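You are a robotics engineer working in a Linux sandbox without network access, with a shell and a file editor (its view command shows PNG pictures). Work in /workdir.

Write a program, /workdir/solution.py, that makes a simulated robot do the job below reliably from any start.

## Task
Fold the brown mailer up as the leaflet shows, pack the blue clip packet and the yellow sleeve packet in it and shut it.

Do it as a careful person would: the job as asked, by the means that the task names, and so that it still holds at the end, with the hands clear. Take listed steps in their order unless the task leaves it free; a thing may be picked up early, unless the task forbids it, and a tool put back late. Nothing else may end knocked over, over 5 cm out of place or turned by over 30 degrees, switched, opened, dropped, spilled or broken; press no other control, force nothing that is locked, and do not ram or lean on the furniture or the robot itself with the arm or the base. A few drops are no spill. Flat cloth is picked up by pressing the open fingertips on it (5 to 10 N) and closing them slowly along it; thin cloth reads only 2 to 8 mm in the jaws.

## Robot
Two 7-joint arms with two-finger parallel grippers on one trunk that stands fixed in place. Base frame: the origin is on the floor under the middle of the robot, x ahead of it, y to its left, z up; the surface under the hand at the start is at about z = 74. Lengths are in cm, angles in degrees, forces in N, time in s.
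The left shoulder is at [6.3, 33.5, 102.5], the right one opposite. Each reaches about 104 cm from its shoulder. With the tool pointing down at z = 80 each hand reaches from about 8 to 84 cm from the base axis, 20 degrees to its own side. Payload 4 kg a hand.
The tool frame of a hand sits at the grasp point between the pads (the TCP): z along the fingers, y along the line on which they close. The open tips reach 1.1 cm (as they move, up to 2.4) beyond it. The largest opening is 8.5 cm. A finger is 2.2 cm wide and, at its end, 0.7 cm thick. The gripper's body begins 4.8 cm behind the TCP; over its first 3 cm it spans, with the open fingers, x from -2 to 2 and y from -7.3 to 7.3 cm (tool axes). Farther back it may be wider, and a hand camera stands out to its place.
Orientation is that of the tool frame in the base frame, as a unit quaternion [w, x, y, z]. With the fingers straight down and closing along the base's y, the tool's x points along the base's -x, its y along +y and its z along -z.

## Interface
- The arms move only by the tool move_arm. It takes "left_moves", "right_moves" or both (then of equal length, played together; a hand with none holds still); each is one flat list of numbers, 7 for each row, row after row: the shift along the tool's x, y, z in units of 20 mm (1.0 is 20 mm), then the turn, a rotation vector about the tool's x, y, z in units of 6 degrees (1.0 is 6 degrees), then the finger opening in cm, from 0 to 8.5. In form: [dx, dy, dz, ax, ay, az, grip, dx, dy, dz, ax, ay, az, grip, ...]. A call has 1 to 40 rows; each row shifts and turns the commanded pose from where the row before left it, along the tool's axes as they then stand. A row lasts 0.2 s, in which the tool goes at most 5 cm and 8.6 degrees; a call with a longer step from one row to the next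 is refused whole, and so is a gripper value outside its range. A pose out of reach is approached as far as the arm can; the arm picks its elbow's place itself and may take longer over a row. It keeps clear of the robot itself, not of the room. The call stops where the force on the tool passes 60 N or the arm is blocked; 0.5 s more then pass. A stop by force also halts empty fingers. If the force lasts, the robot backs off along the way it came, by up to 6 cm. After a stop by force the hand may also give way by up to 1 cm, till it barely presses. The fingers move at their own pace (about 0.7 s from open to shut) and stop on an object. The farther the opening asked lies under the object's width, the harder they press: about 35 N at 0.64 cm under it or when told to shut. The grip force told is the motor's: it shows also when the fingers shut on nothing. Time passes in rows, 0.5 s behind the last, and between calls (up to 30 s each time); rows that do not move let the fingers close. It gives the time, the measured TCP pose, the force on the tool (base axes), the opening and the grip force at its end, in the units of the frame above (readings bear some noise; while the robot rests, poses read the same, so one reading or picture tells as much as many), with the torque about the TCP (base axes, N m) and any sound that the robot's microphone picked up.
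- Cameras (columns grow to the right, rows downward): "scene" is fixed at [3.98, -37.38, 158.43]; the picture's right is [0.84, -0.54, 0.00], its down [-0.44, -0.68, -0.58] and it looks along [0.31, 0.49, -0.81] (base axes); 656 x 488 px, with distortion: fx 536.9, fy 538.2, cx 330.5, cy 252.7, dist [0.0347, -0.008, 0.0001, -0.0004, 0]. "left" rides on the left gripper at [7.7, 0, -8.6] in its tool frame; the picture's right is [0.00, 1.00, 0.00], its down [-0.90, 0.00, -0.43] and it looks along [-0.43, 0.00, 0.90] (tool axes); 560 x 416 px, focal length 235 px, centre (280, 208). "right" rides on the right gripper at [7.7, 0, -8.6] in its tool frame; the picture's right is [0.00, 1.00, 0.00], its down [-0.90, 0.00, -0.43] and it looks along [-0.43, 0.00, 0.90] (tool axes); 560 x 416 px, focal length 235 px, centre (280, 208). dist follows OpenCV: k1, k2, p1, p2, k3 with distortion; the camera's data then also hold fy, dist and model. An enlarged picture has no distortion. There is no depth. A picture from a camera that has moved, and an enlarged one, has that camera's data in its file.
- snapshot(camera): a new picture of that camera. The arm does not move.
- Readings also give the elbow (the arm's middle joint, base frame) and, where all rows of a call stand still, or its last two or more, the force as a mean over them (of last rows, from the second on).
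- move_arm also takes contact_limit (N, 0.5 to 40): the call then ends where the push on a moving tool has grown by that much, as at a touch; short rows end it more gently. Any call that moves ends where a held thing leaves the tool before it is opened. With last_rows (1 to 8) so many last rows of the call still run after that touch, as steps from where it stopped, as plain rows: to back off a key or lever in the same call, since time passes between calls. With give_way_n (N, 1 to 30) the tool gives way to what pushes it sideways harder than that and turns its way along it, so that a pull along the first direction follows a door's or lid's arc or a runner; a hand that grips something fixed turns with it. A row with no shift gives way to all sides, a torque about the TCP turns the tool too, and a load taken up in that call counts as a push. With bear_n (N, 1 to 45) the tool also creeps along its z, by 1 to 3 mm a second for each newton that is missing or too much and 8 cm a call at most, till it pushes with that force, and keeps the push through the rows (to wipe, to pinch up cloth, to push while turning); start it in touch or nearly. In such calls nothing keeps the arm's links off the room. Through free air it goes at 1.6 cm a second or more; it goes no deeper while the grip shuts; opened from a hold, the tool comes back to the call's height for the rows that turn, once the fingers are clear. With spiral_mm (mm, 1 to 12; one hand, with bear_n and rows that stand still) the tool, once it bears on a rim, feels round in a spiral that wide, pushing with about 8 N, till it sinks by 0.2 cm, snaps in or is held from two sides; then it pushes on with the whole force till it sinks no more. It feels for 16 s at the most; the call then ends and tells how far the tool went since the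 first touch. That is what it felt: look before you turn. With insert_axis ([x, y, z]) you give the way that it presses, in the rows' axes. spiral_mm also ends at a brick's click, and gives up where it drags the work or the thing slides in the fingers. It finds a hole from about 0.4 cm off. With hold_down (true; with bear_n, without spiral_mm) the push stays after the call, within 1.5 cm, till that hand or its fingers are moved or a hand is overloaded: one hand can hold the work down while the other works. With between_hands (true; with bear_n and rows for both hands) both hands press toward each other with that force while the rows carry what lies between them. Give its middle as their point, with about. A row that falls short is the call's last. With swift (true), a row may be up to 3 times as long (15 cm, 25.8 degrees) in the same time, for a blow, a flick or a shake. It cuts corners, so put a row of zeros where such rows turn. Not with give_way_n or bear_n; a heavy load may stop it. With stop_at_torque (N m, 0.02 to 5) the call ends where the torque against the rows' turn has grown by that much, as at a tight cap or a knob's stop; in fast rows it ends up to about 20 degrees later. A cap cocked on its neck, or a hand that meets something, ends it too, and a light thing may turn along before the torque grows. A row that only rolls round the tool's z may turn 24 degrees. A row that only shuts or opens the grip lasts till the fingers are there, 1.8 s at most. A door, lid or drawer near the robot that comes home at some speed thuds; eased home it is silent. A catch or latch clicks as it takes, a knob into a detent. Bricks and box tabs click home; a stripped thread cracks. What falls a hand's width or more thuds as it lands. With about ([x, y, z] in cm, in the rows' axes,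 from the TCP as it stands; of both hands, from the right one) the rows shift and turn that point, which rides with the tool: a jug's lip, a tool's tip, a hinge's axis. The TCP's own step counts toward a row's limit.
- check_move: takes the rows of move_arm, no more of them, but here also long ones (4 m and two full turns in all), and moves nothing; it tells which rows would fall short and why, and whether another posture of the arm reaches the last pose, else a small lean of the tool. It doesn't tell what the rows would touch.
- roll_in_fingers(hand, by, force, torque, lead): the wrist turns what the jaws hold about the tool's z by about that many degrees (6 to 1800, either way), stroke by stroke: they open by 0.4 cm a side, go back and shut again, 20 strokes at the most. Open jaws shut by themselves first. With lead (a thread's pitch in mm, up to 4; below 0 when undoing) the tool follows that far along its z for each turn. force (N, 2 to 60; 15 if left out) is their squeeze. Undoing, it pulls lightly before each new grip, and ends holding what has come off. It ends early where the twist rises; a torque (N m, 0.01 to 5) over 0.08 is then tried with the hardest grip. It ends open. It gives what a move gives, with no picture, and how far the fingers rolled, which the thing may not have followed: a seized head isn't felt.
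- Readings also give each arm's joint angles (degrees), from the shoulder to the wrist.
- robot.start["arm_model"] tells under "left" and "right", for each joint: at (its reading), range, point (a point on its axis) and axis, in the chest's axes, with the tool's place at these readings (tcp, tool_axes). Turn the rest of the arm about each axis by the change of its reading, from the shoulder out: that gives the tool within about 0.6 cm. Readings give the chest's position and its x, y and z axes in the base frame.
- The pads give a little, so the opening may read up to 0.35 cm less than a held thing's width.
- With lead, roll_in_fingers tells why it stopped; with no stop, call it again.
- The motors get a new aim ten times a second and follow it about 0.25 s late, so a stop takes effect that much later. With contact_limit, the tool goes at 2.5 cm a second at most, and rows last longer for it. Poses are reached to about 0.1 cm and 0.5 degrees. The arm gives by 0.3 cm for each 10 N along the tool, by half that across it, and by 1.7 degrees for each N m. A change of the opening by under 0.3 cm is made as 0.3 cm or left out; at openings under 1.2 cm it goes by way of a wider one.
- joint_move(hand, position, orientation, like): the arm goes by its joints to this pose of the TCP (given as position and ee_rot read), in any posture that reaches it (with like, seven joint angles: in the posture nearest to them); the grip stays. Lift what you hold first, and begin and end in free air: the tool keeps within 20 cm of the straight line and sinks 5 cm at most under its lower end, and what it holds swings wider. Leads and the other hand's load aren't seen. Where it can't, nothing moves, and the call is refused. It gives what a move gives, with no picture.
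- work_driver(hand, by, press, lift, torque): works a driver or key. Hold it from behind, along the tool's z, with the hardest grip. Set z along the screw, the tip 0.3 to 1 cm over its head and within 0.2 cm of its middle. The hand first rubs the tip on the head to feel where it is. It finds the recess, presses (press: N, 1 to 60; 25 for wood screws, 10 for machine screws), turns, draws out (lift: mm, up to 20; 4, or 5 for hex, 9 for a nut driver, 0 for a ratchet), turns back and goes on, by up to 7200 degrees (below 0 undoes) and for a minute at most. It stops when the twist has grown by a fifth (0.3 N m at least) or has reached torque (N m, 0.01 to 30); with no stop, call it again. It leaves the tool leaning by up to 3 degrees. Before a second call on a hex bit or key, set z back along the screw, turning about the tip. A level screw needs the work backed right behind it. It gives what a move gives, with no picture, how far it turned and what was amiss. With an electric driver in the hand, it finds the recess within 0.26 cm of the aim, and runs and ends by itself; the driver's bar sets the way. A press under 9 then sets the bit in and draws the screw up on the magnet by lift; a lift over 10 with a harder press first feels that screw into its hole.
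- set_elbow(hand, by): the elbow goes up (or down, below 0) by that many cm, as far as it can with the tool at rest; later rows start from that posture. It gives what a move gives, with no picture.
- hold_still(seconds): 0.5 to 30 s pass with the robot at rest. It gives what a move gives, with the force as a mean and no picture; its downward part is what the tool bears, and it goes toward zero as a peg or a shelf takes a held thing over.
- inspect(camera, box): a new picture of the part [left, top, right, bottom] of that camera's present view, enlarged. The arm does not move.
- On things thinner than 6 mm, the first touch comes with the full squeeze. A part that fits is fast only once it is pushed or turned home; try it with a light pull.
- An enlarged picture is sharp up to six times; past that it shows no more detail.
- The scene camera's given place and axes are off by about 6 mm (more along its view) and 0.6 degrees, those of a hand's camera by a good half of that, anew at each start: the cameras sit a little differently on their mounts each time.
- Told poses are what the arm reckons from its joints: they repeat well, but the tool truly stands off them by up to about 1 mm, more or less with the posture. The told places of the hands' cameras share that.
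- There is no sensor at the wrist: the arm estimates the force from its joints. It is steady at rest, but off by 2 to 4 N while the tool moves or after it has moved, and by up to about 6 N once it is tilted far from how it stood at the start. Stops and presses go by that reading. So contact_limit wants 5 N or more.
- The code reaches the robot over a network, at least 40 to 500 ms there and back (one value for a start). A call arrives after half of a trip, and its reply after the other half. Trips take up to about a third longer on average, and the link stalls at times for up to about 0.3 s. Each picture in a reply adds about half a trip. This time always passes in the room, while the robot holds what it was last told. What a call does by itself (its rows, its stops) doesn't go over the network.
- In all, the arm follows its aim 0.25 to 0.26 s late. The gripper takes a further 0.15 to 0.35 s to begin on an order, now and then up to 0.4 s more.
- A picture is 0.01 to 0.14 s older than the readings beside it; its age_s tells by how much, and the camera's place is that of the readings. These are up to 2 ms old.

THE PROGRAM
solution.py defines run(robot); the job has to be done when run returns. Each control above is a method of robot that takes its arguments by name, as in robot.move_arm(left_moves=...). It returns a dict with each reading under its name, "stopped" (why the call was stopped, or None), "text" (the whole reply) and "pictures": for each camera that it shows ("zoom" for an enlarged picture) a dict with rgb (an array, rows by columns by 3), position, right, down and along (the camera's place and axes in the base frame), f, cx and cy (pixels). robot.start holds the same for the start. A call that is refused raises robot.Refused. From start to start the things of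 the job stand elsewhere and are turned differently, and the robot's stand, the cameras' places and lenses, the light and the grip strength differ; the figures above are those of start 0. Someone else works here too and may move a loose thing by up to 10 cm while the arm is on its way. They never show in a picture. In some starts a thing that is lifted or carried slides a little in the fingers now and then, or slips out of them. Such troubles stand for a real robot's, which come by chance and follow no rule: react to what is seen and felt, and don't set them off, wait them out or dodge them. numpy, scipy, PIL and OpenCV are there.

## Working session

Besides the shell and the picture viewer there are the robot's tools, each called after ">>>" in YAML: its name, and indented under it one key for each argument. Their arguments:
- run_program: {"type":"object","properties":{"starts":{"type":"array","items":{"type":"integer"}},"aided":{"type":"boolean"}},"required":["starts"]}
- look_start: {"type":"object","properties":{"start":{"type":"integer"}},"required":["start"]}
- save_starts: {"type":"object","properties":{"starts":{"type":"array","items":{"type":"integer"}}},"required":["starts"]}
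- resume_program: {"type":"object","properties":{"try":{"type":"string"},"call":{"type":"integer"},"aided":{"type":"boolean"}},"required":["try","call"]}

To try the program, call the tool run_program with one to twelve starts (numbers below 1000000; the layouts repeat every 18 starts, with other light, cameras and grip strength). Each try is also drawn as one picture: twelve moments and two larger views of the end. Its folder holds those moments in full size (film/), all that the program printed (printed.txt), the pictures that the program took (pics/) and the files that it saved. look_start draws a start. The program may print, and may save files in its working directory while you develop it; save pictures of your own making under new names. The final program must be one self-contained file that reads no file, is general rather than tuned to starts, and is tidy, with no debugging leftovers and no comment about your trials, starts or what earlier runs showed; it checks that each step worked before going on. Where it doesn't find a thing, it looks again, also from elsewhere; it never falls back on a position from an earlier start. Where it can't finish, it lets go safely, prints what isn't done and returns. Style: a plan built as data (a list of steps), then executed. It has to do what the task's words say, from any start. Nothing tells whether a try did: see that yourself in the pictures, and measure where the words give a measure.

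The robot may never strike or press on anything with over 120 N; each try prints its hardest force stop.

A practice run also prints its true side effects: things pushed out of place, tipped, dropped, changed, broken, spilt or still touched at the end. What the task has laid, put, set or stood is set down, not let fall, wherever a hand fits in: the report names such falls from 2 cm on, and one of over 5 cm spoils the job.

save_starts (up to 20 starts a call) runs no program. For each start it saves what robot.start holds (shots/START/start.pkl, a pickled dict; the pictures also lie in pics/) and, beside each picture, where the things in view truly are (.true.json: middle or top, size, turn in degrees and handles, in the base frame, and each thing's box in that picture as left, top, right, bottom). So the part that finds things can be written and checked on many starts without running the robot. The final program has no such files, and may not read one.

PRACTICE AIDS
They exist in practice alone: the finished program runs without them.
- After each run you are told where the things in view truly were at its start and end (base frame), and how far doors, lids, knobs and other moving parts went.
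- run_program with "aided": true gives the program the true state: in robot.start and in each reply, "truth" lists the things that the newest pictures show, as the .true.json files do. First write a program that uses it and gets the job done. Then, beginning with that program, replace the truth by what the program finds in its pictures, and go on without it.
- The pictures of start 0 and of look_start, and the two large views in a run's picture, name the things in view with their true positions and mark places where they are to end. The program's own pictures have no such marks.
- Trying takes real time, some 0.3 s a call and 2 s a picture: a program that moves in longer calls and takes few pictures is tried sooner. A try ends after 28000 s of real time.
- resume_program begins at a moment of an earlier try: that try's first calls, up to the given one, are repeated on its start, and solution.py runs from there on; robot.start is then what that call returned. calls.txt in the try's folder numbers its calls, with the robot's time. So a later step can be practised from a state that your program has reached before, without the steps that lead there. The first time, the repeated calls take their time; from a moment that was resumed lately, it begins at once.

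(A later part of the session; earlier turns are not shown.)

```bash
cd /workdir; cat src/4a_views.py src/4b_fit.py src/4c_eyes.py
```

```text
# ---------------------------------------------------------------------------------------------------
# Pictures

FINGERS_IN_PICTURE = np.array([(280, 230), (280, 135), (210, 95), (160, 95), (112, 28), (62, 28), (62, 72), (88, 137),
                               (75, 150)])


def arm_spheres(hand):
    """Spheres in the base frame that cover a hand and its forearm."""
    pose = hand.measured()
    spheres = [((0, side * y, z), radius) for side in (-1, 1) for y, z, radius in (
        (pose.grip / 2 + 0.4, -1, 1.7), (pose.grip / 2 + 0.8, -3, 2), (pose.grip / 2 + 1.5, -5.5, 2.6), (4.5, -9, 3.6))]
    spheres += [((0, 0, -12), 5.5), ((7.7, 0, -12), 3.5), ((5, 0, -18), 6), ((-7, 0, -14), 4)]
    spheres += [((0, 0, z), 5.5) for z in range(-17, -34, -4)]
    return ([(pose.tip + pose.axes @ centre, radius) for centre, radius in spheres]
            + [(centre, 7) for centre in np.linspace(pose.wrist, hand.reading('elbow'), 9)])


class View:
    """A picture with its camera.

    Things are told apart by two colour ratios, which shadows hardly change. Both are counted from the table's.
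    """

    def __init__(self, picture, camera, mount=np.zeros(6), hidden=()):
        self.camera, self.f, self.centre = camera, picture['f'], np.array([picture['cx'], picture['cy']]) - 0.5
        self.told = np.array(picture['position']), np.column_stack([picture[a] for a in ('right', 'down', 'along')])
        self.remount(mount)
        rgb = picture['rgb']
        if 'dist' in picture:
            lens = np.array([[self.f, 0, picture['cx']], [0, picture['fy'], picture['cy']], [0, 0, 1]])
            plain = np.array([[self.f, 0, picture['cx']], [0, self.f, picture['cy']], [0, 0, 1]])
            rgb = cv2.undistort(rgb, lens, np.array(picture['dist']), None, plain)
        self.clear = np.ones(rgb.shape[:2], np.uint8)
        if camera in SIDES:
            fingers = np.vstack([FINGERS_IN_PICTURE, FINGERS_IN_PICTURE[::-1] * [-1, 1]]) + self.centre
            cv2.fillPoly(self.clear, [fingers.astype(np.int32)], 0)
        for centre, radius in hidden:
            if (centre - self.eye) @ self.axes[:, 2] > radius + 1:
                around = np.array([lean(azimuth, tilt) for azimuth in range(0, 360, 30) for tilt in range(15, 180, 30)])
                self.disregard(centre + radius * around)
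        red, green, blue = cv2.split(np.log(cv2.GaussianBlur(rgb.astype(np.float32), (0, 0), 0.6) + 4))
        table = np.mgrid[20:80:2, -36:44:2, TABLE:TABLE + 1].reshape(3, -1).T
        table = table[(self.read(self.clear, table) > 0) & (self.read(green, table) > np.log(50))]
        warmth, greenness = red - blue, 2 * green - red - blue
        tints = self.read(warmth, table)
        levels = np.arange(-0.5, 0.25, 0.01)
        tint = levels[np.argmax([np.sum(abs(tints - level) < 0.03) for level in levels])]
        self.light, self.warmth = green, warmth - tint
        self.greenness = greenness - np.median(self.read(greenness, table[abs(tints - tint) < 0.03]))
        self.brown = np.clip(self.warmth / 0.5, 0, 1) * np.clip((0.4 - abs(self.greenness - 0.1)) / 0.15, 0, 1)

    def remount(self, mount):
        """Corrects the told place of the camera by a shift and a turn in its own axes."""
        eye, axes = self.told
        self.eye, self.axes = eye + axes @ mount[:3], axes @ Rotation.from_rotvec(np.radians(mount[3:])).as_matrix()

    def disregard(self, points):
        cv2.fillPoly(self.clear, [cv2.convexHull(np.round(self.project(points)).astype(np.int32))], 0)

    def project(self, points):
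        seen = (points - self.eye) @ self.axes
        pixels = self.centre + self.f * seen[..., :2] / np.maximum(seen[..., 2:], 0.1)
        return np.clip(pixels, -3000, 3000)

    def on_level(self, pixels, height):
        """Where the rays of pixels meet a level plane."""
        rays = np.column_stack([pixels - self.centre, np.full(len(pixels), self.f)]) @ self.axes.T
        return self.eye + rays * (height - self.eye[2]) / np.minimum(rays[:, 2:], -1e-3)

    def read(self, picture, points):
        """A map's values where points are seen; 0 outside the picture."""
        pixels = self.project(points)
        return map_coordinates(picture, np.moveaxis(pixels[..., ::-1], -1, 0), order=1, output=np.float32)

    @cached_property
    def votes(self):
        """For each pixel: +1 for card, -1 for anything else, 0 where it is hidden."""
        return np.clip(5 * self.brown - 3.3, -1, 1) * self.clear


def best_frame(views, maps, points, weights, around, reach, turn):
    """The frame, within a reach and a turn of another, whose weighted points gather the most from the maps."""
    for cell in (2.0, 0.7, 0.25):
        steps = np.arange(-round(reach / cell), round(reach / cell) + 1) * cell
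        shifts = np.array([(x, y, 0) for x in steps for y in steps])
        found = []
        for yaw in around.yaw + np.arange(-round(turn / cell / 4), round(turn / cell / 4) + 1) * cell * 4:
            placed = Frame(around.x, around.y, yaw, around.z).to_base(points) + shifts[:, None]
            total = sum(view.read(values, placed) @ weights / len(points) for view, values in zip(views, maps))
            found.append((total.max(), *shifts[total.argmax(), :2], yaw))
        total, x, y, yaw = max(found)
        around, reach, turn = Frame(around.x + x, around.y + y, wrapped(yaw), around.z), cell, cell * 4
    return around, total


# ---------------------------------------------------------------------------------------------------
# Fitting the mailer to pictures

def rim_samples(spacing=0.7):
    """Points along all outlines of the flat blank: place, direction of the edge, way out of the panel, panel."""
    samples = []
    for index, panel in enumerate(PANELS.values()):
        corners = np.array([(u, v, CARD / 2) for u, v in panel.outline])
        sense = np.sign(cv2.contourArea(corners[:, :2].astype(np.float32), True))
        for first, second in zip(corners, np.roll(corners, -1, 0)):
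            count = max(1, round(np.linalg.norm(second - first) / spacing))
            stride = (second - first) / count
            samples += [(first + stride * (i + 0.5), stride, sense * np.cross(stride, Z), index) for i in range(count)]
    return map(np.array, zip(*samples))


def panel_chart():
    """Which panel each square mm of the flat blank belongs to."""
    chart = np.full((600, 600), 255, np.uint8)
    for index, panel in enumerate(PANELS.values()):
        cv2.fillPoly(chart, [np.round(np.array(panel.outline) * 10 + 300).astype(np.int32)], index)
    return chart


def hangs_on(name, crease):
    return name == crease or name != 'base' and hangs_on(PANELS[name].parent, crease)


RIM_POINTS, RIM_STRIDES, RIM_OUTWARD, RIM_PANELS = rim_samples()
CHART = panel_chart()
MOVED_BY = {crease: np.array([hangs_on(name, crease) for name in PANELS]) for crease in CREASES}
NARROW = [f'{side} top' for side in SIDES]
Edges = namedtuple('Edges', 'points across pixel length panels outline')


class Shape:
    """The panels of a mailer in the base frame."""

    def __init__(self, mailer):
        axes, shifts = zip(*folded(mailer.angles).values())
        self.axes, self.shifts = mailer.axes @ np.array(axes), mailer.to_base(shifts)

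    def turned(self, vectors, panels):
        return (self.axes[panels] @ vectors[..., None])[..., 0]

    def placed(self, points, panels):
        return self.turned(points, panels) + self.shifts[panels]

    def first_hits(self, eye, rays):
        """The first panel along each ray, and how far away it is."""
        origins = (eye - self.shifts)[:, None] @ self.axes
        rays = rays @ self.axes
        reach = (CARD / 2 - origins[..., 2]) / (rays[..., 2] + 1e-9)
        u, v = (np.clip((origins[..., i] + reach * rays[..., i]) * 10 + 300.5, 0, 599).astype(int) for i in (0, 1))
        reach[(CHART[v, u] != np.arange(len(PANELS))[:, None]) | (reach < 0)] = np.inf
        return reach.argmin(0), reach.min(0)

    def silhouette(self, view):
        mask = np.zeros_like(view.clear)
        for index, panel in enumerate(PANELS.values()):
            pixels = view.project(self.placed(np.array([(u, v, CARD / 2) for u, v in panel.outline]), index))
            cv2.fillPoly(mask, [np.round(pixels * 8).astype(np.int32)], 1, shift=3)
        return mask

    def edges(self, view):
        """The edges that a view should show: the outline, and steps and folds within it."""
        points, normals = self.placed(RIM_POINTS, RIM_PANELS), self.axes[RIM_PANELS, :, 2]
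        distance = np.linalg.norm(points - view.eye, axis=1)
        rays, pixel = (points - view.eye) / distance[:, None], distance / view.f
        across = np.cross(rays, self.turned(RIM_STRIDES, RIM_PANELS))
        length = np.linalg.norm(across, axis=1) + 1e-9
        across *= (np.sign(dots(across, self.turned(RIM_OUTWARD, RIM_PANELS))) / length)[:, None]
        corners = points + normals * np.sign(dots(across, normals))[:, None] * CARD / 2
        beside, beyond = self.first_hits(view.eye, (corners + across * 0.25 - view.eye) / distance[:, None])
        before = self.first_hits(view.eye, (points - across * 0.05 - view.eye) / distance[:, None])[1]
        outline = np.isinf(beyond)
        marked = (beyond > distance + 1.5) | (abs(dots(normals, self.axes[beside, :, 2])) < cos(35))
        seen = marked & (np.minimum(before, beyond) > distance - 0.8) & (view.read(view.clear, corners) > 0.99)
        return Edges(*(values[seen] for values in (corners, across, pixel, length / pixel, RIM_PANELS, outline)))


def dots(first, second):
    return np.einsum('...i,...i', first, second)


def edge_signs(view, edges, reach):
    """How much the picture looks like each edge at whole pixels across it, from -reach to reach."""
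    offsets = np.arange(-reach - 1, reach + 2)[:, None]
    points = edges.points[:, None] + offsets * (edges.across * edges.pixel[:, None])[:, None]
    brown, warmth, light = (values[:, :-2] - values[:, 2:] for values in
                            (view.read(values, points) for values in (view.brown, view.warmth, view.light)))
    clear = view.read(view.clear, points) > 0.99
    signs = np.where(edges.outline[:, None], brown / 0.4, np.hypot(warmth / 0.15, light / 0.4))
    return signs * (clear[:, :-2] & clear[:, 2:])


def agreement(views, mailer):
    """A score of how well a mailer explains the views, and the share of its outline that they confirm."""
    shape, score, confirmed, whole = Shape(mailer), 0, 0, 1e-9
    for view in views:
        edges = shape.edges(view)
        support = np.clip(edge_signs(view, edges, 1).max(1), 0, 1)
        score += 0.15 * view.votes[shape.silhouette(view) > 0].sum() + edges.length @ (support - 0.4)
        confirmed += edges.length @ (edges.outline * support)
        whole += edges.length @ edges.outline
    return score, confirmed / whole


def refine(views, start, leeway, mounts=None, reaches=(12, 8, 5, 3, 3, 2)):
    """Pulls a mailer's edges onto those in the views.

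    `leeway` gives the creases that may change, and by about how much. `mounts` are fitted too if given.
    """
    mailer, cameras = start.copy(), list(mounts or ())
    spread = np.array([3, 3, 8, *leeway.values(), *[0.35, 0.35, 0.35, 0.4, 0.4, 0.4] * len(cameras)])
    for reach in reaches:
        shape, rows, misses, weights = Shape(mailer), [], [], []
        for view in views:
            edges = shape.edges(view)
            signs = edge_signs(view, edges, reach + 1)
            nearness = np.exp(-0.5 * (np.arange(-reach, reach + 1) / reach) ** 2)
            peaks = (signs[:, 1:-1] >= signs[:, :-2]) & (signs[:, 1:-1] >= signs[:, 2:])
            best = (peaks * np.clip(signs[:, 1:-1], 0, 1.3) * nearness).argmax(1)
            low, top, high = np.take_along_axis(signs, best[:, None] + [0, 1, 2], 1).T
            misses.append(best - reach + np.clip((high - low) / (4 * top - 2 * low - 2 * high + 1e-6), -0.5, 0.5))
            weights.append(edges.length / 10 * np.clip(top - 0.3, 0, 0.7) * np.where(edges.outline, 1, 0.3))

            def turning(axis, centre):
                return np.radians(dots(np.cross(axis, edges.points - centre), edges.across))

            columns = [edges.across[:, 0], edges.across[:, 1], turning(Z, mailer.origin)]
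            for crease in leeway:
                index, panel = list(PANELS).index(crease), PANELS[crease]
                hinge = shape.placed(np.array([*panel.hinge, CARD / 2]), index)
                columns.append(turning(shape.turned(panel.axis, index), hinge) * MOVED_BY[crease][edges.panels])
            for camera in cameras:
                moves = [*(edges.across @ view.axes).T, *(turning(axis, view.eye) for axis in view.axes.T)]
                columns += [-move * (camera == view.camera) for move in moves]
            rows.append(np.column_stack(columns) / edges.pixel[:, None])
        rows, misses, weights = np.vstack(rows), np.concatenate(misses), np.concatenate(weights)
        drift = np.concatenate([[mailer.x - start.x, mailer.y - start.y, mailer.yaw - start.yaw],
                                [mailer.angles[crease] - start.angles[crease] for crease in leeway],
                                *(mounts[camera] for camera in cameras)])
        step = np.zeros(len(spread))
        for tolerance in (reach, reach / 2, reach / 3, reach / 3):
            trust = weights / (1 + ((misses - rows @ step) / tolerance) ** 2) ** 2
            step = np.linalg.solve(rows.T * trust @ rows + np.diag(spread ** -2.0),
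                                   rows.T * trust @ misses - drift / spread ** 2)
        mailer.x, mailer.y, mailer.yaw = step[:3] + [mailer.x, mailer.y, mailer.yaw]
        for crease, change in zip(leeway, step[3:]):
            mailer.angles[crease] += change
        for camera, change in zip(cameras, step[3 + len(leeway):].reshape(-1, 6)):
            mounts[camera] = mounts[camera] + change
        for view in views if mounts else ():
            view.remount(mounts[view.camera])
    return mailer


def leeway_of(mailer, doubted=()):
    """Creases in doubt may be anywhere, folded ones give a little, and flat panels stay on the table."""
    return {crease: 20 if crease in doubted and crease not in NARROW else 5 for crease, angle in mailer.angles.items()
            if crease in doubted or abs(angle) > 3}


def swept(views, mailer, creases):
    """Tries each crease at all angles, and moves it if the views clearly favour another one."""
    for crease in [crease for crease in CREASES if crease in creases and crease not in NARROW]:
        now = mailer.angles[crease]
        low = -70 if crease == 'lid' or 'ear' in crease else 0
        high = 125 if 'ear' in crease or 'wing' in crease else 100
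        trials = [mailer.copy({crease: float(angle)}) for angle in range(low, high + 1, 5) if abs(angle - now) > 7]
        score, best = max(((agreement(views, trial)[0], trial) for trial in trials), key=lambda pair: pair[0])
        if score > agreement(views, mailer)[0] + 8:
            mailer = best
    return mailer


def fitted(views, guess, doubted):
    mailer = refine(views, guess, leeway_of(guess))
    for _ in range(3):
        before = refine(views, mailer, leeway_of(mailer, doubted), reaches=(6, 4, 3, 2))
        mailer = swept(views, before, doubted)
        if mailer is before:
            break
    return mailer


def located(views, guess, reach, turn):
    """Looks for a mailer of known folds anywhere within a reach and a turn."""
    v, u = np.mgrid[80:520:17, 180:570:17].reshape(2, -1)
    on = CHART[v, u] < len(PANELS)
    points = Shape(Mailer(angles=guess.angles)).placed((np.column_stack([u, v, 300 + 0 * u]) - 300)[on] / 10,
                                                       CHART[v, u][on]) - TABLE * Z
    frame, _ = best_frame(views, [view.votes for view in views], points, np.ones(len(points)), guess, reach, turn)
    return Mailer(frame.x, frame.y, frame.yaw, guess.angles)


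# ---------------------------------------------------------------------------------------------------
# Fitting the packets and their board to pictures

COMPASS = np.array([(cos(angle), sin(angle)) for angle in range(0, 360, 15)])


def corners(box):
    return np.array([(u, v, z) for z in (0, box.height) for u, v in rectangle(box.length / 2, box.width / 2)])


def coloured(view, colour):
    """The pixels that have a packet's colour, specks aside."""
    mask = (view.warmth < -0.28 if colour == 'blue'
            else (view.warmth > 0.5) & (view.greenness > 0.22 + 0.25 * view.warmth))
    mask = cv2.morphologyEx(mask.astype(np.uint8) * view.clear, cv2.MORPH_OPEN, np.ones((2, 2), np.uint8), anchor=(0, 0))
    return np.argwhere(mask)[:, ::-1]


def fit_corners(view, pixels, placed, guesses):
    """Fits the outline of a box to coloured pixels. Glare may take pixels away, but none may lie outside."""
    extremes = pixels[(pixels @ COMPASS.T).argmax(0)]
    free = map_coordinates(view.clear, (extremes + 3 * COMPASS).T[::-1], order=0) > 0

    def misses(numbers):
        excess = (view.project(placed(numbers)) @ COMPASS.T).max(0) - dots(extremes, COMPASS) - 0.5
        return np.where(excess > 0, free * np.log1p(abs(excess)), excess)

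    best = min((least_squares(misses, guess) for guess in guesses), key=lambda fit: fit.cost)
    return best.x, np.sqrt(2 * best.cost / len(COMPASS)) if free.mean() > 0.6 else np.inf


def packet_in(view, colour, support):
    """Where a packet lies, if the view shows it, and whether its outline fits well.

    `support` gives the height of what is under a place.
    """
    pixels = coloured(view, colour)
    places = view.on_level(pixels, TABLE + 2.5)
    on_table = (abs(places[:, 0] - 48) < 38) & (abs(places[:, 1]) < 52)
    middle = np.median(places[on_table], axis=0) if on_table.any() else np.full(3, np.inf)
    pixels = pixels[np.linalg.norm(places - middle, axis=1) < 9.5]
    if len(pixels) < 40:
        return None, False
    level, guesses = support(middle), [(*middle[:2], yaw) for yaw in (0, 45, 90, 135)]
    numbers, misfit = fit_corners(view, pixels, lambda at: Frame(*at, level).to_base(corners(PACKETS[colour])), guesses)
    return Frame(*numbers, level), misfit < 1.5


def slide_of(view, colour, place, axes):
    """How far a held packet has slid along and up from its place in the fingers, and how far it has tipped."""
    pixels = coloured(view, colour)
    pixels = pixels[np.linalg.norm(view.on_level(pixels, place[2] + 1.7) - place, axis=1) < 8]
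    if len(pixels) < 400:
        return None

    def placed(numbers):
        along, up, tipped = numbers
        return place + (corners(PACKETS[colour]) @ rot(Y, tipped).T + [along, 0, up]) @ axes.T

    numbers, misfit = fit_corners(view, pixels, placed, [np.zeros(3)])
    return numbers if misfit < 4 else None


def board_in(view, near, mailer):
    """The board is a patch of its own size that differs from the table all round it."""
    differs = np.clip((abs(view.warmth) - 0.15) / 0.1, -1, 1) * view.clear * (1 - Shape(mailer).silhouette(view))
    grid = np.mgrid[-9.5:10:1.0, -13:14:1.0, BOARD.height:BOARD.height + 1].reshape(3, -1).T
    inside = np.all(abs(grid[:, :2]) < [BOARD.length / 2 + 0.1, BOARD.width / 2 + 0.1], axis=1)
    board, share = best_frame([view], [differs], grid, np.where(inside, 1, -1), Frame(near.x, near.y), 14, 90)
    return board if share > 0.55 else None


# ---------------------------------------------------------------------------------------------------
# The cameras

class Eyes:
    """Takes pictures and keeps the mailer up to date with them."""

    def __init__(self, link, hands, mailer, site):
        self.link, self.hands, self.mailer, self.site = link, hands, mailer, site
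        self.mounts = {side: np.zeros(6) for side in SIDES}
        self.views = []

    def view(self, camera):
        picture = self.link.call('snapshot', camera=camera)['pictures'][camera]
        hidden = [sphere for side, hand in self.hands.items() if side != camera for sphere in arm_spheres(hand)]
        return View(picture, camera, self.mounts.get(camera, np.zeros(6)), hidden)

    def view_of_mailer(self, camera):
        view = self.view(camera)
        if self.site.board:
            view.disregard(self.site.board.to_base(corners(BOARD._replace(length=17, width=24, height=2.5))))
        return view

    def adopt(self, mailer):
        self.mailer.put_at(mailer)
        self.mailer.angles.update(mailer.angles)

    def search(self, cameras):
        """Looks for the mailer all over the table. Tells whether it was found."""
        views = [self.view_of_mailer(camera) for camera in cameras]
        mailer = refine(views, located(views, Mailer(45, 14, 0, self.mailer.angles), 28, 180), {})
        found = agreement(views, mailer)[1] > 0.6
        if found:
            self.mailer.put_at(mailer)
        return found

    def check(self, camera):
        """Tells whether one camera shows the mailer about where it is taken to be, and corrects its place."""
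        views = [self.view_of_mailer(camera)]
        mailer = refine(views, self.mailer, leeway_of(self.mailer))
        there = (agreement(views, mailer)[1] > 0.7 and mailer.distance(self.mailer) < 2.5
                 and abs(mailer.yaw - self.mailer.yaw) < 8)
        if there:
            self.adopt(mailer)
        return there

    def track(self, expected):
        """Fits the mailer to both hands' pictures. Its creases may have reached the expected angles or not."""
        views = self.views = [self.view_of_mailer(side) for side in SIDES]
        angles = self.mailer.angles
        guesses = [self.mailer.copy({crease: angles[crease] + share * (angle - angles[crease])
                                     for crease, angle in expected.items()})
                   for share in ((1, 0.5, 0) if expected else (0,))]

        def best_of(mailers):
            return max(((*agreement(views, mailer), mailer) for mailer in mailers), key=lambda fit: fit[0])[1:]

        share, mailer = best_of(fitted(views, guess, expected) for guess in guesses)
        if share < 0.82:
            moved = [fitted(views, located(views, guess, 14, 45), expected) for guess in guesses]
            share, mailer = best_of([mailer, *moved])
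        if share < 0.82:
            share, mailer = best_of([mailer, fitted(views, mailer, CREASES)])
        if share > 0.7:
            self.adopt(mailer)
        return share > 0.7

    def calibrate(self, views):
        """Finds how the hand cameras sit on their mounts from views of the flat blank. Tells whether they agree."""
        mounts = dict(self.mounts)
        mailer = refine(views, self.mailer, {}, mounts, reaches=(12, 8, 5, 3, 3, 2, 2, 2))
        agreed = all(agreement([view], mailer)[1] > 0.82 for view in views)
        if agreed:
            self.mounts = mounts
            self.adopt(mailer)
        return agreed

    def shows_in_tray(self, colour):
        """Whether the last pictures show a packet's colour through the opening of the tray."""
        area = 0
        for view in self.views:
            places = view.on_level(coloured(view, colour), TABLE + 6)
            inside = np.all(abs(self.mailer.from_base(places)[:, :2]) < [5.2, 8.2], axis=1)
            area += np.sum((np.linalg.norm(places[inside] - view.eye, axis=1) / view.f) ** 2)
        return area > 4
```

```bash
cd /workdir; cat src/5_place.py src/6_job.py src/8_plan.py
```

```text
# ---------------------------------------------------------------------------------------------------
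# Where on the table to work

Room = namedtuple('Room', 'footprint depth wrists later', defaults=((),))


def rim(outlines):
    """Points along closed outlines, a few cm apart."""
    points = []
    for outline in outlines:
        for first, second in zip(outline, outline[1:] + outline[:1]):
            count = int(np.hypot(*np.subtract(second, first)) / 2.5) + 1
            points += list(np.linspace(first, second, count, endpoint=False))
    return np.column_stack([points, np.zeros(len(points))])


def rectangle(u, v):
    return [(u, v), (-u, v), (-u, -v), (u, -v)]


def on_both_sides(wrists):
    return {side: np.array(wrists) * [1, sign, 1] for side, sign in SIDES.items()}


NEAREST_WORK = 21.5
FLAT = rim([panel.outline for panel in PANELS.values()])

# For each stage: the table that it covers, its extent along u, the far places of the wrists, and the later
# stages that the same place should suit if it can.
ROOM_FOR_LID = Room(rim([rectangle(7, 12)]), (-8.0, 18.0), {
    'left': np.array([(13, 40, 18), (0, 18, 38)]),
    'right': np.array([(13, -40, 18), (0, -2, 48), (0, 0, 42)])})
ROOM_FOR_SIDES = Room(rim([rectangle(5.3, 24)]), (-8.0, 17.0), on_both_sides(
    [(-13.5, 39, 19), (13.5, 39, 19), (0, 8, 40), (0, 42, 28)]), [ROOM_FOR_LID])
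ROOM_FOR_BACK = Room(rim([rectangle(5.3, 21.5)]), (-8.0, 21.0), {
    'left': np.array([(26, 41, 20), (24, 32, 24), (19, 14, 35)]),
    'right': np.array([(-10, 0, 33)])}, [ROOM_FOR_SIDES, ROOM_FOR_LID])
ROOM_FOR_FRONT = Room(FLAT, (-11.0, 26.3), {
    'left': np.array([(6, 0, 33), (16, 0, 32)]),
    'right': np.array([(-10, 0, 33), (-24, 0, 32), (-12, 0, 42)])})


class Site:
    """The free table: the strip between its edge and the leaflet that the flat blank took up, less the board."""

    def __init__(self):
        self.near, self.far = np.inf, -np.inf
        self.board = None

    def include(self, blank):
        x = blank.to_base(FLAT)[:, 0]
        self.near, self.far = min(self.near, x.min()), max(self.far, x.max())

    def gap_to_board(self, points):
        beyond = np.abs(self.board.from_base(points)[:, :2]) - [BOARD.length / 2, BOARD.width / 2]
        return (np.linalg.norm(np.maximum(beyond, 0), axis=1) + np.minimum(beyond.max(1), 0)).min()

    def hindrance(self, room, frame, margin=0.0):
        """By how many cm in all the room falls short if the mailer lies at this place."""
        front, back = frame.to_base([(u, 0, 0) for u in room.depth])[:, 0]
        total = 3 * max(0, 0.5 + margin - self.gap_to_board(frame.to_base(room.footprint)))
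        total += 2 * max(0, self.near + margin / 4 - front) + 2 * max(0, back - self.far + margin / 4)
        total += 6 * max(0, NEAREST_WORK + margin / 3 - front)
        for side, wrists in room.wrists.items():
            wrists = frame.to_base(wrists)
            total += strain(side, wrists, margin).max() + max(0, wrists[:, 0].max() + margin - self.far - 2)
        return total

    def best_place(self, room, now):
        def cost(frame):
            return (self.hindrance(room, frame, margin=2.0) + 0.02 * frame.distance(now) + 0.03 * abs(frame.yaw - 6)
                    + 0.2 * sum(self.hindrance(later, frame, margin=1.0) for later in room.later))

        places = [Frame(x, y, yaw) for x in np.arange(max(self.near, NEAREST_WORK) + 8, self.far - 14, 1.0)
                  for y in np.arange(6, 32, 2.0) for yaw in range(-6, 27, 4)]
        return min(places, key=cost)

    def suits(self, room, now):
        here = self.hindrance(room, now)
        return here < 0.5 or here < self.hindrance(room, self.best_place(room, now)) + 1.5

    def route(self, room, now, goal):
        """Places on the way to the goal, bowed to the left as far as it takes to pass the board."""
        shares = np.linspace(0, 1, 9)[1:]
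        ends = min(self.gap_to_board(frame.to_base(room.footprint)) for frame in (now, goal))
        for bow in range(8):
            route = [now.toward(goal, share) for share in shares]
            for frame, share in zip(route, shares):
                frame.y += bow * sin(180 * share)
            if min(self.gap_to_board(frame.to_base(room.footprint)) for frame in route) > min(ends, 1) - 0.3:
                break
        return route


# ---------------------------------------------------------------------------------------------------
# The job's state, and the moves that several steps share

MAILER_SPOTS = [(40, 18), (52, 12), (34, 8)]
PACKET_SPOTS = [(45, -20), (62, -18), (32, -28), (48, 0)]


class Job:
    def __init__(self, robot):
        self.link = Link(robot)
        self.mailer = Mailer()
        self.hands = {side: Hand(self.link, side, self.mailer) for side in SIDES}
        self.left, self.right = self.hands['left'], self.hands['right']
        self.site = Site()
        self.eyes = Eyes(self.link, self.hands, self.mailer, self.site)
        self.packets = {}
        self.achieved = set()

    def other(self, hand):
        return self.right if hand is self.left else self.left

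    def lookout(self, hand):
        """The pose in the base frame, above and beside the mailer, from which a hand's camera watches it."""
        frame = Frame(self.mailer.x, self.mailer.y, np.clip(self.mailer.yaw, -5, 15))
        poses = [frame.pose_to_base(viewpoint((5 * hand.sign - 1 + du, (23 + dv) * hand.sign, 34), (3, 0, 5),
                                              hand.sign * X))
                 for du, dv in ((0, 0), (-5, 0), (5, 0), (-10, 0), (-10, 4))]
        return min(poses, key=lambda pose: strain(hand.name, pose.wrist))

    def rest(self, *hands):
        for hand in hands:
            hand.go(self.lookout(hand), frame=BASE, wait=1)
            hand.settle()
            if not 20 < hand.elbow_swing < 70:
                hand.swing_to(self.lookout(hand))

    def withdraw(self):
        """Lets go of the card and takes both hands back the way they point, the one that bears less first."""
        for hand in sorted(self.hands.values(), key=lambda hand: hand.reading('force')[2]):
            try:
                hand.settle()
                if hand.pose.tip[2] < 22:
                    if hand.reading('grip_width') > 0.15:
                        hand.go(hand.pose.opened(min(OPEN, hand.reading('grip_width') + 1.5)), wait=2)
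                    clear = hand.pose.backed(10)
                    hand.go(clear, clear.raised(max(0, 22 - clear.tip[2])), step=2)
                    hand.settle()
                self.rest(hand)
            except Mishap as mishap:
                print(f'While drawing back: {mishap}')

    def find_mailer(self):
        """Searches with the fixed camera, then with the hands' cameras, and leaves the hands watching."""
        def go_to_lookouts():
            for hand in self.hands.values():
                hand.swing_to(self.lookout(hand))
            self.rest(self.left, self.right)

        if not self.eyes.search(['scene']):
            for x, y in MAILER_SPOTS:
                self.mailer.put_at(Frame(x, y))
                go_to_lookouts()
                if self.eyes.search(SIDES) or self.eyes.search(['scene']):
                    break
            else:
                raise Mishap('the mailer is nowhere to be seen')
        go_to_lookouts()

    def look(self, expected):
        if not self.eyes.track(expected):
            self.find_mailer()
            if not self.eyes.track(expected):
                raise Mishap('the folds of the mailer cannot be made out')

    def confirm(self, hand):
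        if not self.eyes.check(hand.name):
            raise Mishap('the mailer is not where it was')

    def survey(self, likely):
        """Views from the right hand: first of the likely places, then all over its side of the table."""
        for x, y in [(frame.x, frame.y) for frame in likely] + PACKET_SPOTS:
            eye = np.array([np.clip(x - 8, 28, 58), np.clip(y - 3, -40, self.mailer.y), TABLE + 32])
            self.right.go(viewpoint(eye, (x, y, TABLE), -X), frame=BASE, wait=1)
            yield self.eyes.view('right')

    def support(self, place):
        """The height of what a packet at this place lies on."""
        if np.all(abs(self.mailer.from_base(place)[:2]) < [5.2, 8.2]):
            return TABLE + CARD + sum(size.height for colour, size in PACKETS.items() if colour in self.achieved)
        on_board = self.site.board is None or self.site.gap_to_board(place[None]) < 0
        return TABLE + BOARD.height * on_board


def bear_on(hand, u, v, axes, force, grip=OPEN, swerve=0.0, height=9.0, check=lambda: None):
    """Presses a flat panel to the table and keeps it pressed. `swerve` keeps the way down clear of a wall."""
    pose = touching(np.array([u, v, CARD + 0.3]), Z, axes).opened(grip)
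    hand.go(pose.moved(swerve, 0, height), step=4.2 if height > 5 else 1.2)
    check()
    hand.go(pose.moved(swerve, 0, 0.3), pose, step=4.2 if height > 5 else 1.2)
    hand.press(-Z, force, 2, hold_down=True)
    check()


def pin(job, hand, *where, **how):
    bear_on(hand, *where, **how, check=partial(job.confirm, job.other(hand)))


def unpin(job, hand, swerve=0.0):
    hand.go(hand.pose.raised(2.2), wait=1)
    hand.settle()
    hand.go(hand.pose.moved(swerve, 0, 0), hand.pose.moved(swerve, 0, 11))
    job.rest(hand)


def pry(hand, edge, outward, lead, axes, grip, rise, depth, end, yaw=8, tilt=45, dig=0.35):
    """Gets a fingertip under the free edge of a flat panel.

    One finger runs into the edge and lifts it by friction; the hand then swings the other one under it.
    `lead` is +1 if the first finger is the left one, seen from the panel. `end` is how far in and how
    high the tips finish.
    """
    along = np.cross(Z, outward) * lead
    half = grip / 2 + FINGER_END
    first = np.array([-np.sign(axes[:, 0] @ outward) * FINGER_WIDTH / 2, np.sign(axes[:, 1] @ along) * half, 0])
    second = first * [1, -1, 1]
    roll = np.degrees(np.arcsin((rise - 0.15) / (2 * half)))

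    def turned(swing, rolled, leaned):
        return rot(np.cross(Z, outward), leaned) @ rot(Z, swing * lead) @ rot(outward, rolled * lead) @ axes

    def by_first(inward, height, rolled):
        return placing(first, edge - outward * inward + Z * height + along * half, turned(yaw, rolled, 0), grip)

    def by_second(inward, height, rolled, leaned, swing=-yaw):
        return placing(second, edge - outward * inward + Z * height - along * half * cos(roll),
                       turned(swing, rolled, leaned), grip)

    hand.go(by_first(-0.9, 6, 0), by_first(-0.9, 1.5, 0), wait=1)
    hand.settle()
    hand.go(by_first(-0.9, 0.4, 0), by_first(-0.7, -dig, 0), step=1)
    hand.go(by_first(depth, -dig, 0), by_first(depth, -dig, 0), by_first(depth, rise * 0.4, roll * 0.4),
            by_first(depth + 0.1, rise, roll), step=0.6, turn=5)
    hand.go(by_second(depth + 0.1, 0.15, roll, 0), turn=5)
    hand.go(by_second(depth + 0.3, 0.85, roll / 2, tilt / 3), by_second(depth * 0.6 + 0.9, 1.45, 0, tilt * 2 / 3),
            step=0.6, turn=4)
    hand.go(by_second(*end, 0, tilt, 0), step=0.8, turn=5)


# ---------------------------------------------------------------------------------------------------
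# The plan

# `expected` holds the angles that a step should leave creases at. Its `needs` are seen to before each of its tries.
Step = namedtuple('Step', 'name act done expected needs tries', defaults=({}, (), 3))


def achieved(what):
    return lambda job: what in job.achieved


def packed(colour):
    return lambda job: colour in job.achieved and job.eyes.shows_in_tray(colour)


def locked(side):
    def done(job):
        outer, top, inner = job.mailer.side_angles(side)
        return abs(outer - 90) < 5 and abs(outer + top + inner - 269) < 11

    return done


def folding(name, act, folds, along={}, needs=()):
    """A step that is done once its creases are seen within their (lowest, usual, highest) angles.

    `along` gives the usual angles of other creases that it moves.
    """
    def done(job):
        return all(low <= job.mailer.angles[crease] <= high for crease, (low, _, high) in folds.items())

    return Step(name, act, done, {**along, **{crease: usual for crease, (_, usual, _) in folds.items()}}, needs)


def ears(angle, sides=SIDES, walls=('front', 'back')):
    return {f'{side} {wall} ear': angle for side in sides for wall in walls}


def placing_for(what, room, act=move_mailer, tries=3):
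    return Step(f'make room for {what}', partial(act, room=room), lambda job: job.site.suits(room, job.mailer),
                tries=tries)


def build_plan():
    room_for_sides = placing_for('the sides', ROOM_FOR_SIDES)
    room_for_lid = placing_for('the lid', ROOM_FOR_LID)
    walls_upright = folding('set the walls upright', right_walls, {'front': (84, 88, 96), 'back': (84, 88, 96)})
    ears_in = {side: folding(f'fold the {side} ears in', partial(fold_ears, side=side), ears((EAR_IN, 96, 125), [side]),
                             {'front': 77, 'back': 78}, [room_for_sides]) for side in SIDES}
    sides_in = [Step(f'roll the {side} side in', partial(roll_side, side=side), locked(side),
                     {f'{side} outer': 90, f'{side} top': 93, f'{side} inner': 86, **ears(90, [side])},
                     [room_for_sides, ears_in[side], *needs])
                for side, needs in (('right', [walls_upright]), ('left', []))]
    wings_up = {side: folding(f'fold the {side} wing', partial(fold_wing, side=side), {f'{side} wing': (90, 101, 125)},
                              {'lid': -38}, [room_for_lid]) for side in SIDES}
    flap_up = folding('fold the flap', fold_flap, {'flap': (40, 53, 80)}, {'lid': -38}, [room_for_lid])
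    return [
        Step('find the blank', find_blank, achieved('blank')),
        Step('find the packets', find_board, achieved('board')),
        placing_for('the front wall', ROOM_FOR_FRONT, slide_blank, tries=6),
        Step('adjust the cameras', calibrate, achieved('cameras')),
        folding('raise the front wall', raise_front, {'front': (72, 86, 100), 'back': (25, 38, 100)},
                ears(-30, walls=['front']), [placing_for('the front wall', ROOM_FOR_FRONT, slide_blank)]),
        folding('raise the back wall', raise_back, {'back': (76, 87, 100)}, {'lid': -36, **ears(-39, walls=['back'])},
                [placing_for('the back wall', ROOM_FOR_BACK)]),
        *ears_in.values(),
        *sides_in,
        wings_up['left'],
        flap_up,
        wings_up['right'],
        *(Step(f'pack the {colour} packet', partial(pack, colour=colour), packed(colour), needs=[room_for_lid], tries=5)
          for colour in PACKETS),
        folding('shut the lid', shut, {'lid': (85, 91, 100)}, {'flap': 88}, [room_for_lid]),
    ]


def carry_out(job, step):
    """Does a step until the cameras show it done. Tells whether they do."""
    for _ in range(step.tries):
        if step.done(job):
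            return True
        for need in step.needs:
            carry_out(job, need)
        try:
            step.act(job)
        except Mishap as mishap:
            print(f'Could not {step.name} this time: {mishap}')
            job.withdraw()
        job.look(step.expected)
    return step.done(job)


def run(robot):
    job, plan = Job(robot), build_plan()
    for index, step in enumerate(plan):
        try:
            done = carry_out(job, step)
        except Mishap as mishap:
            print(f'Could not {step.name}: {mishap}')
            done = False
        if not done:
            job.withdraw()
            print('Not done: ' + '; '.join(left.name for left in plan[index:]))
            return
    print('The mailer is folded, packed and shut.')
```

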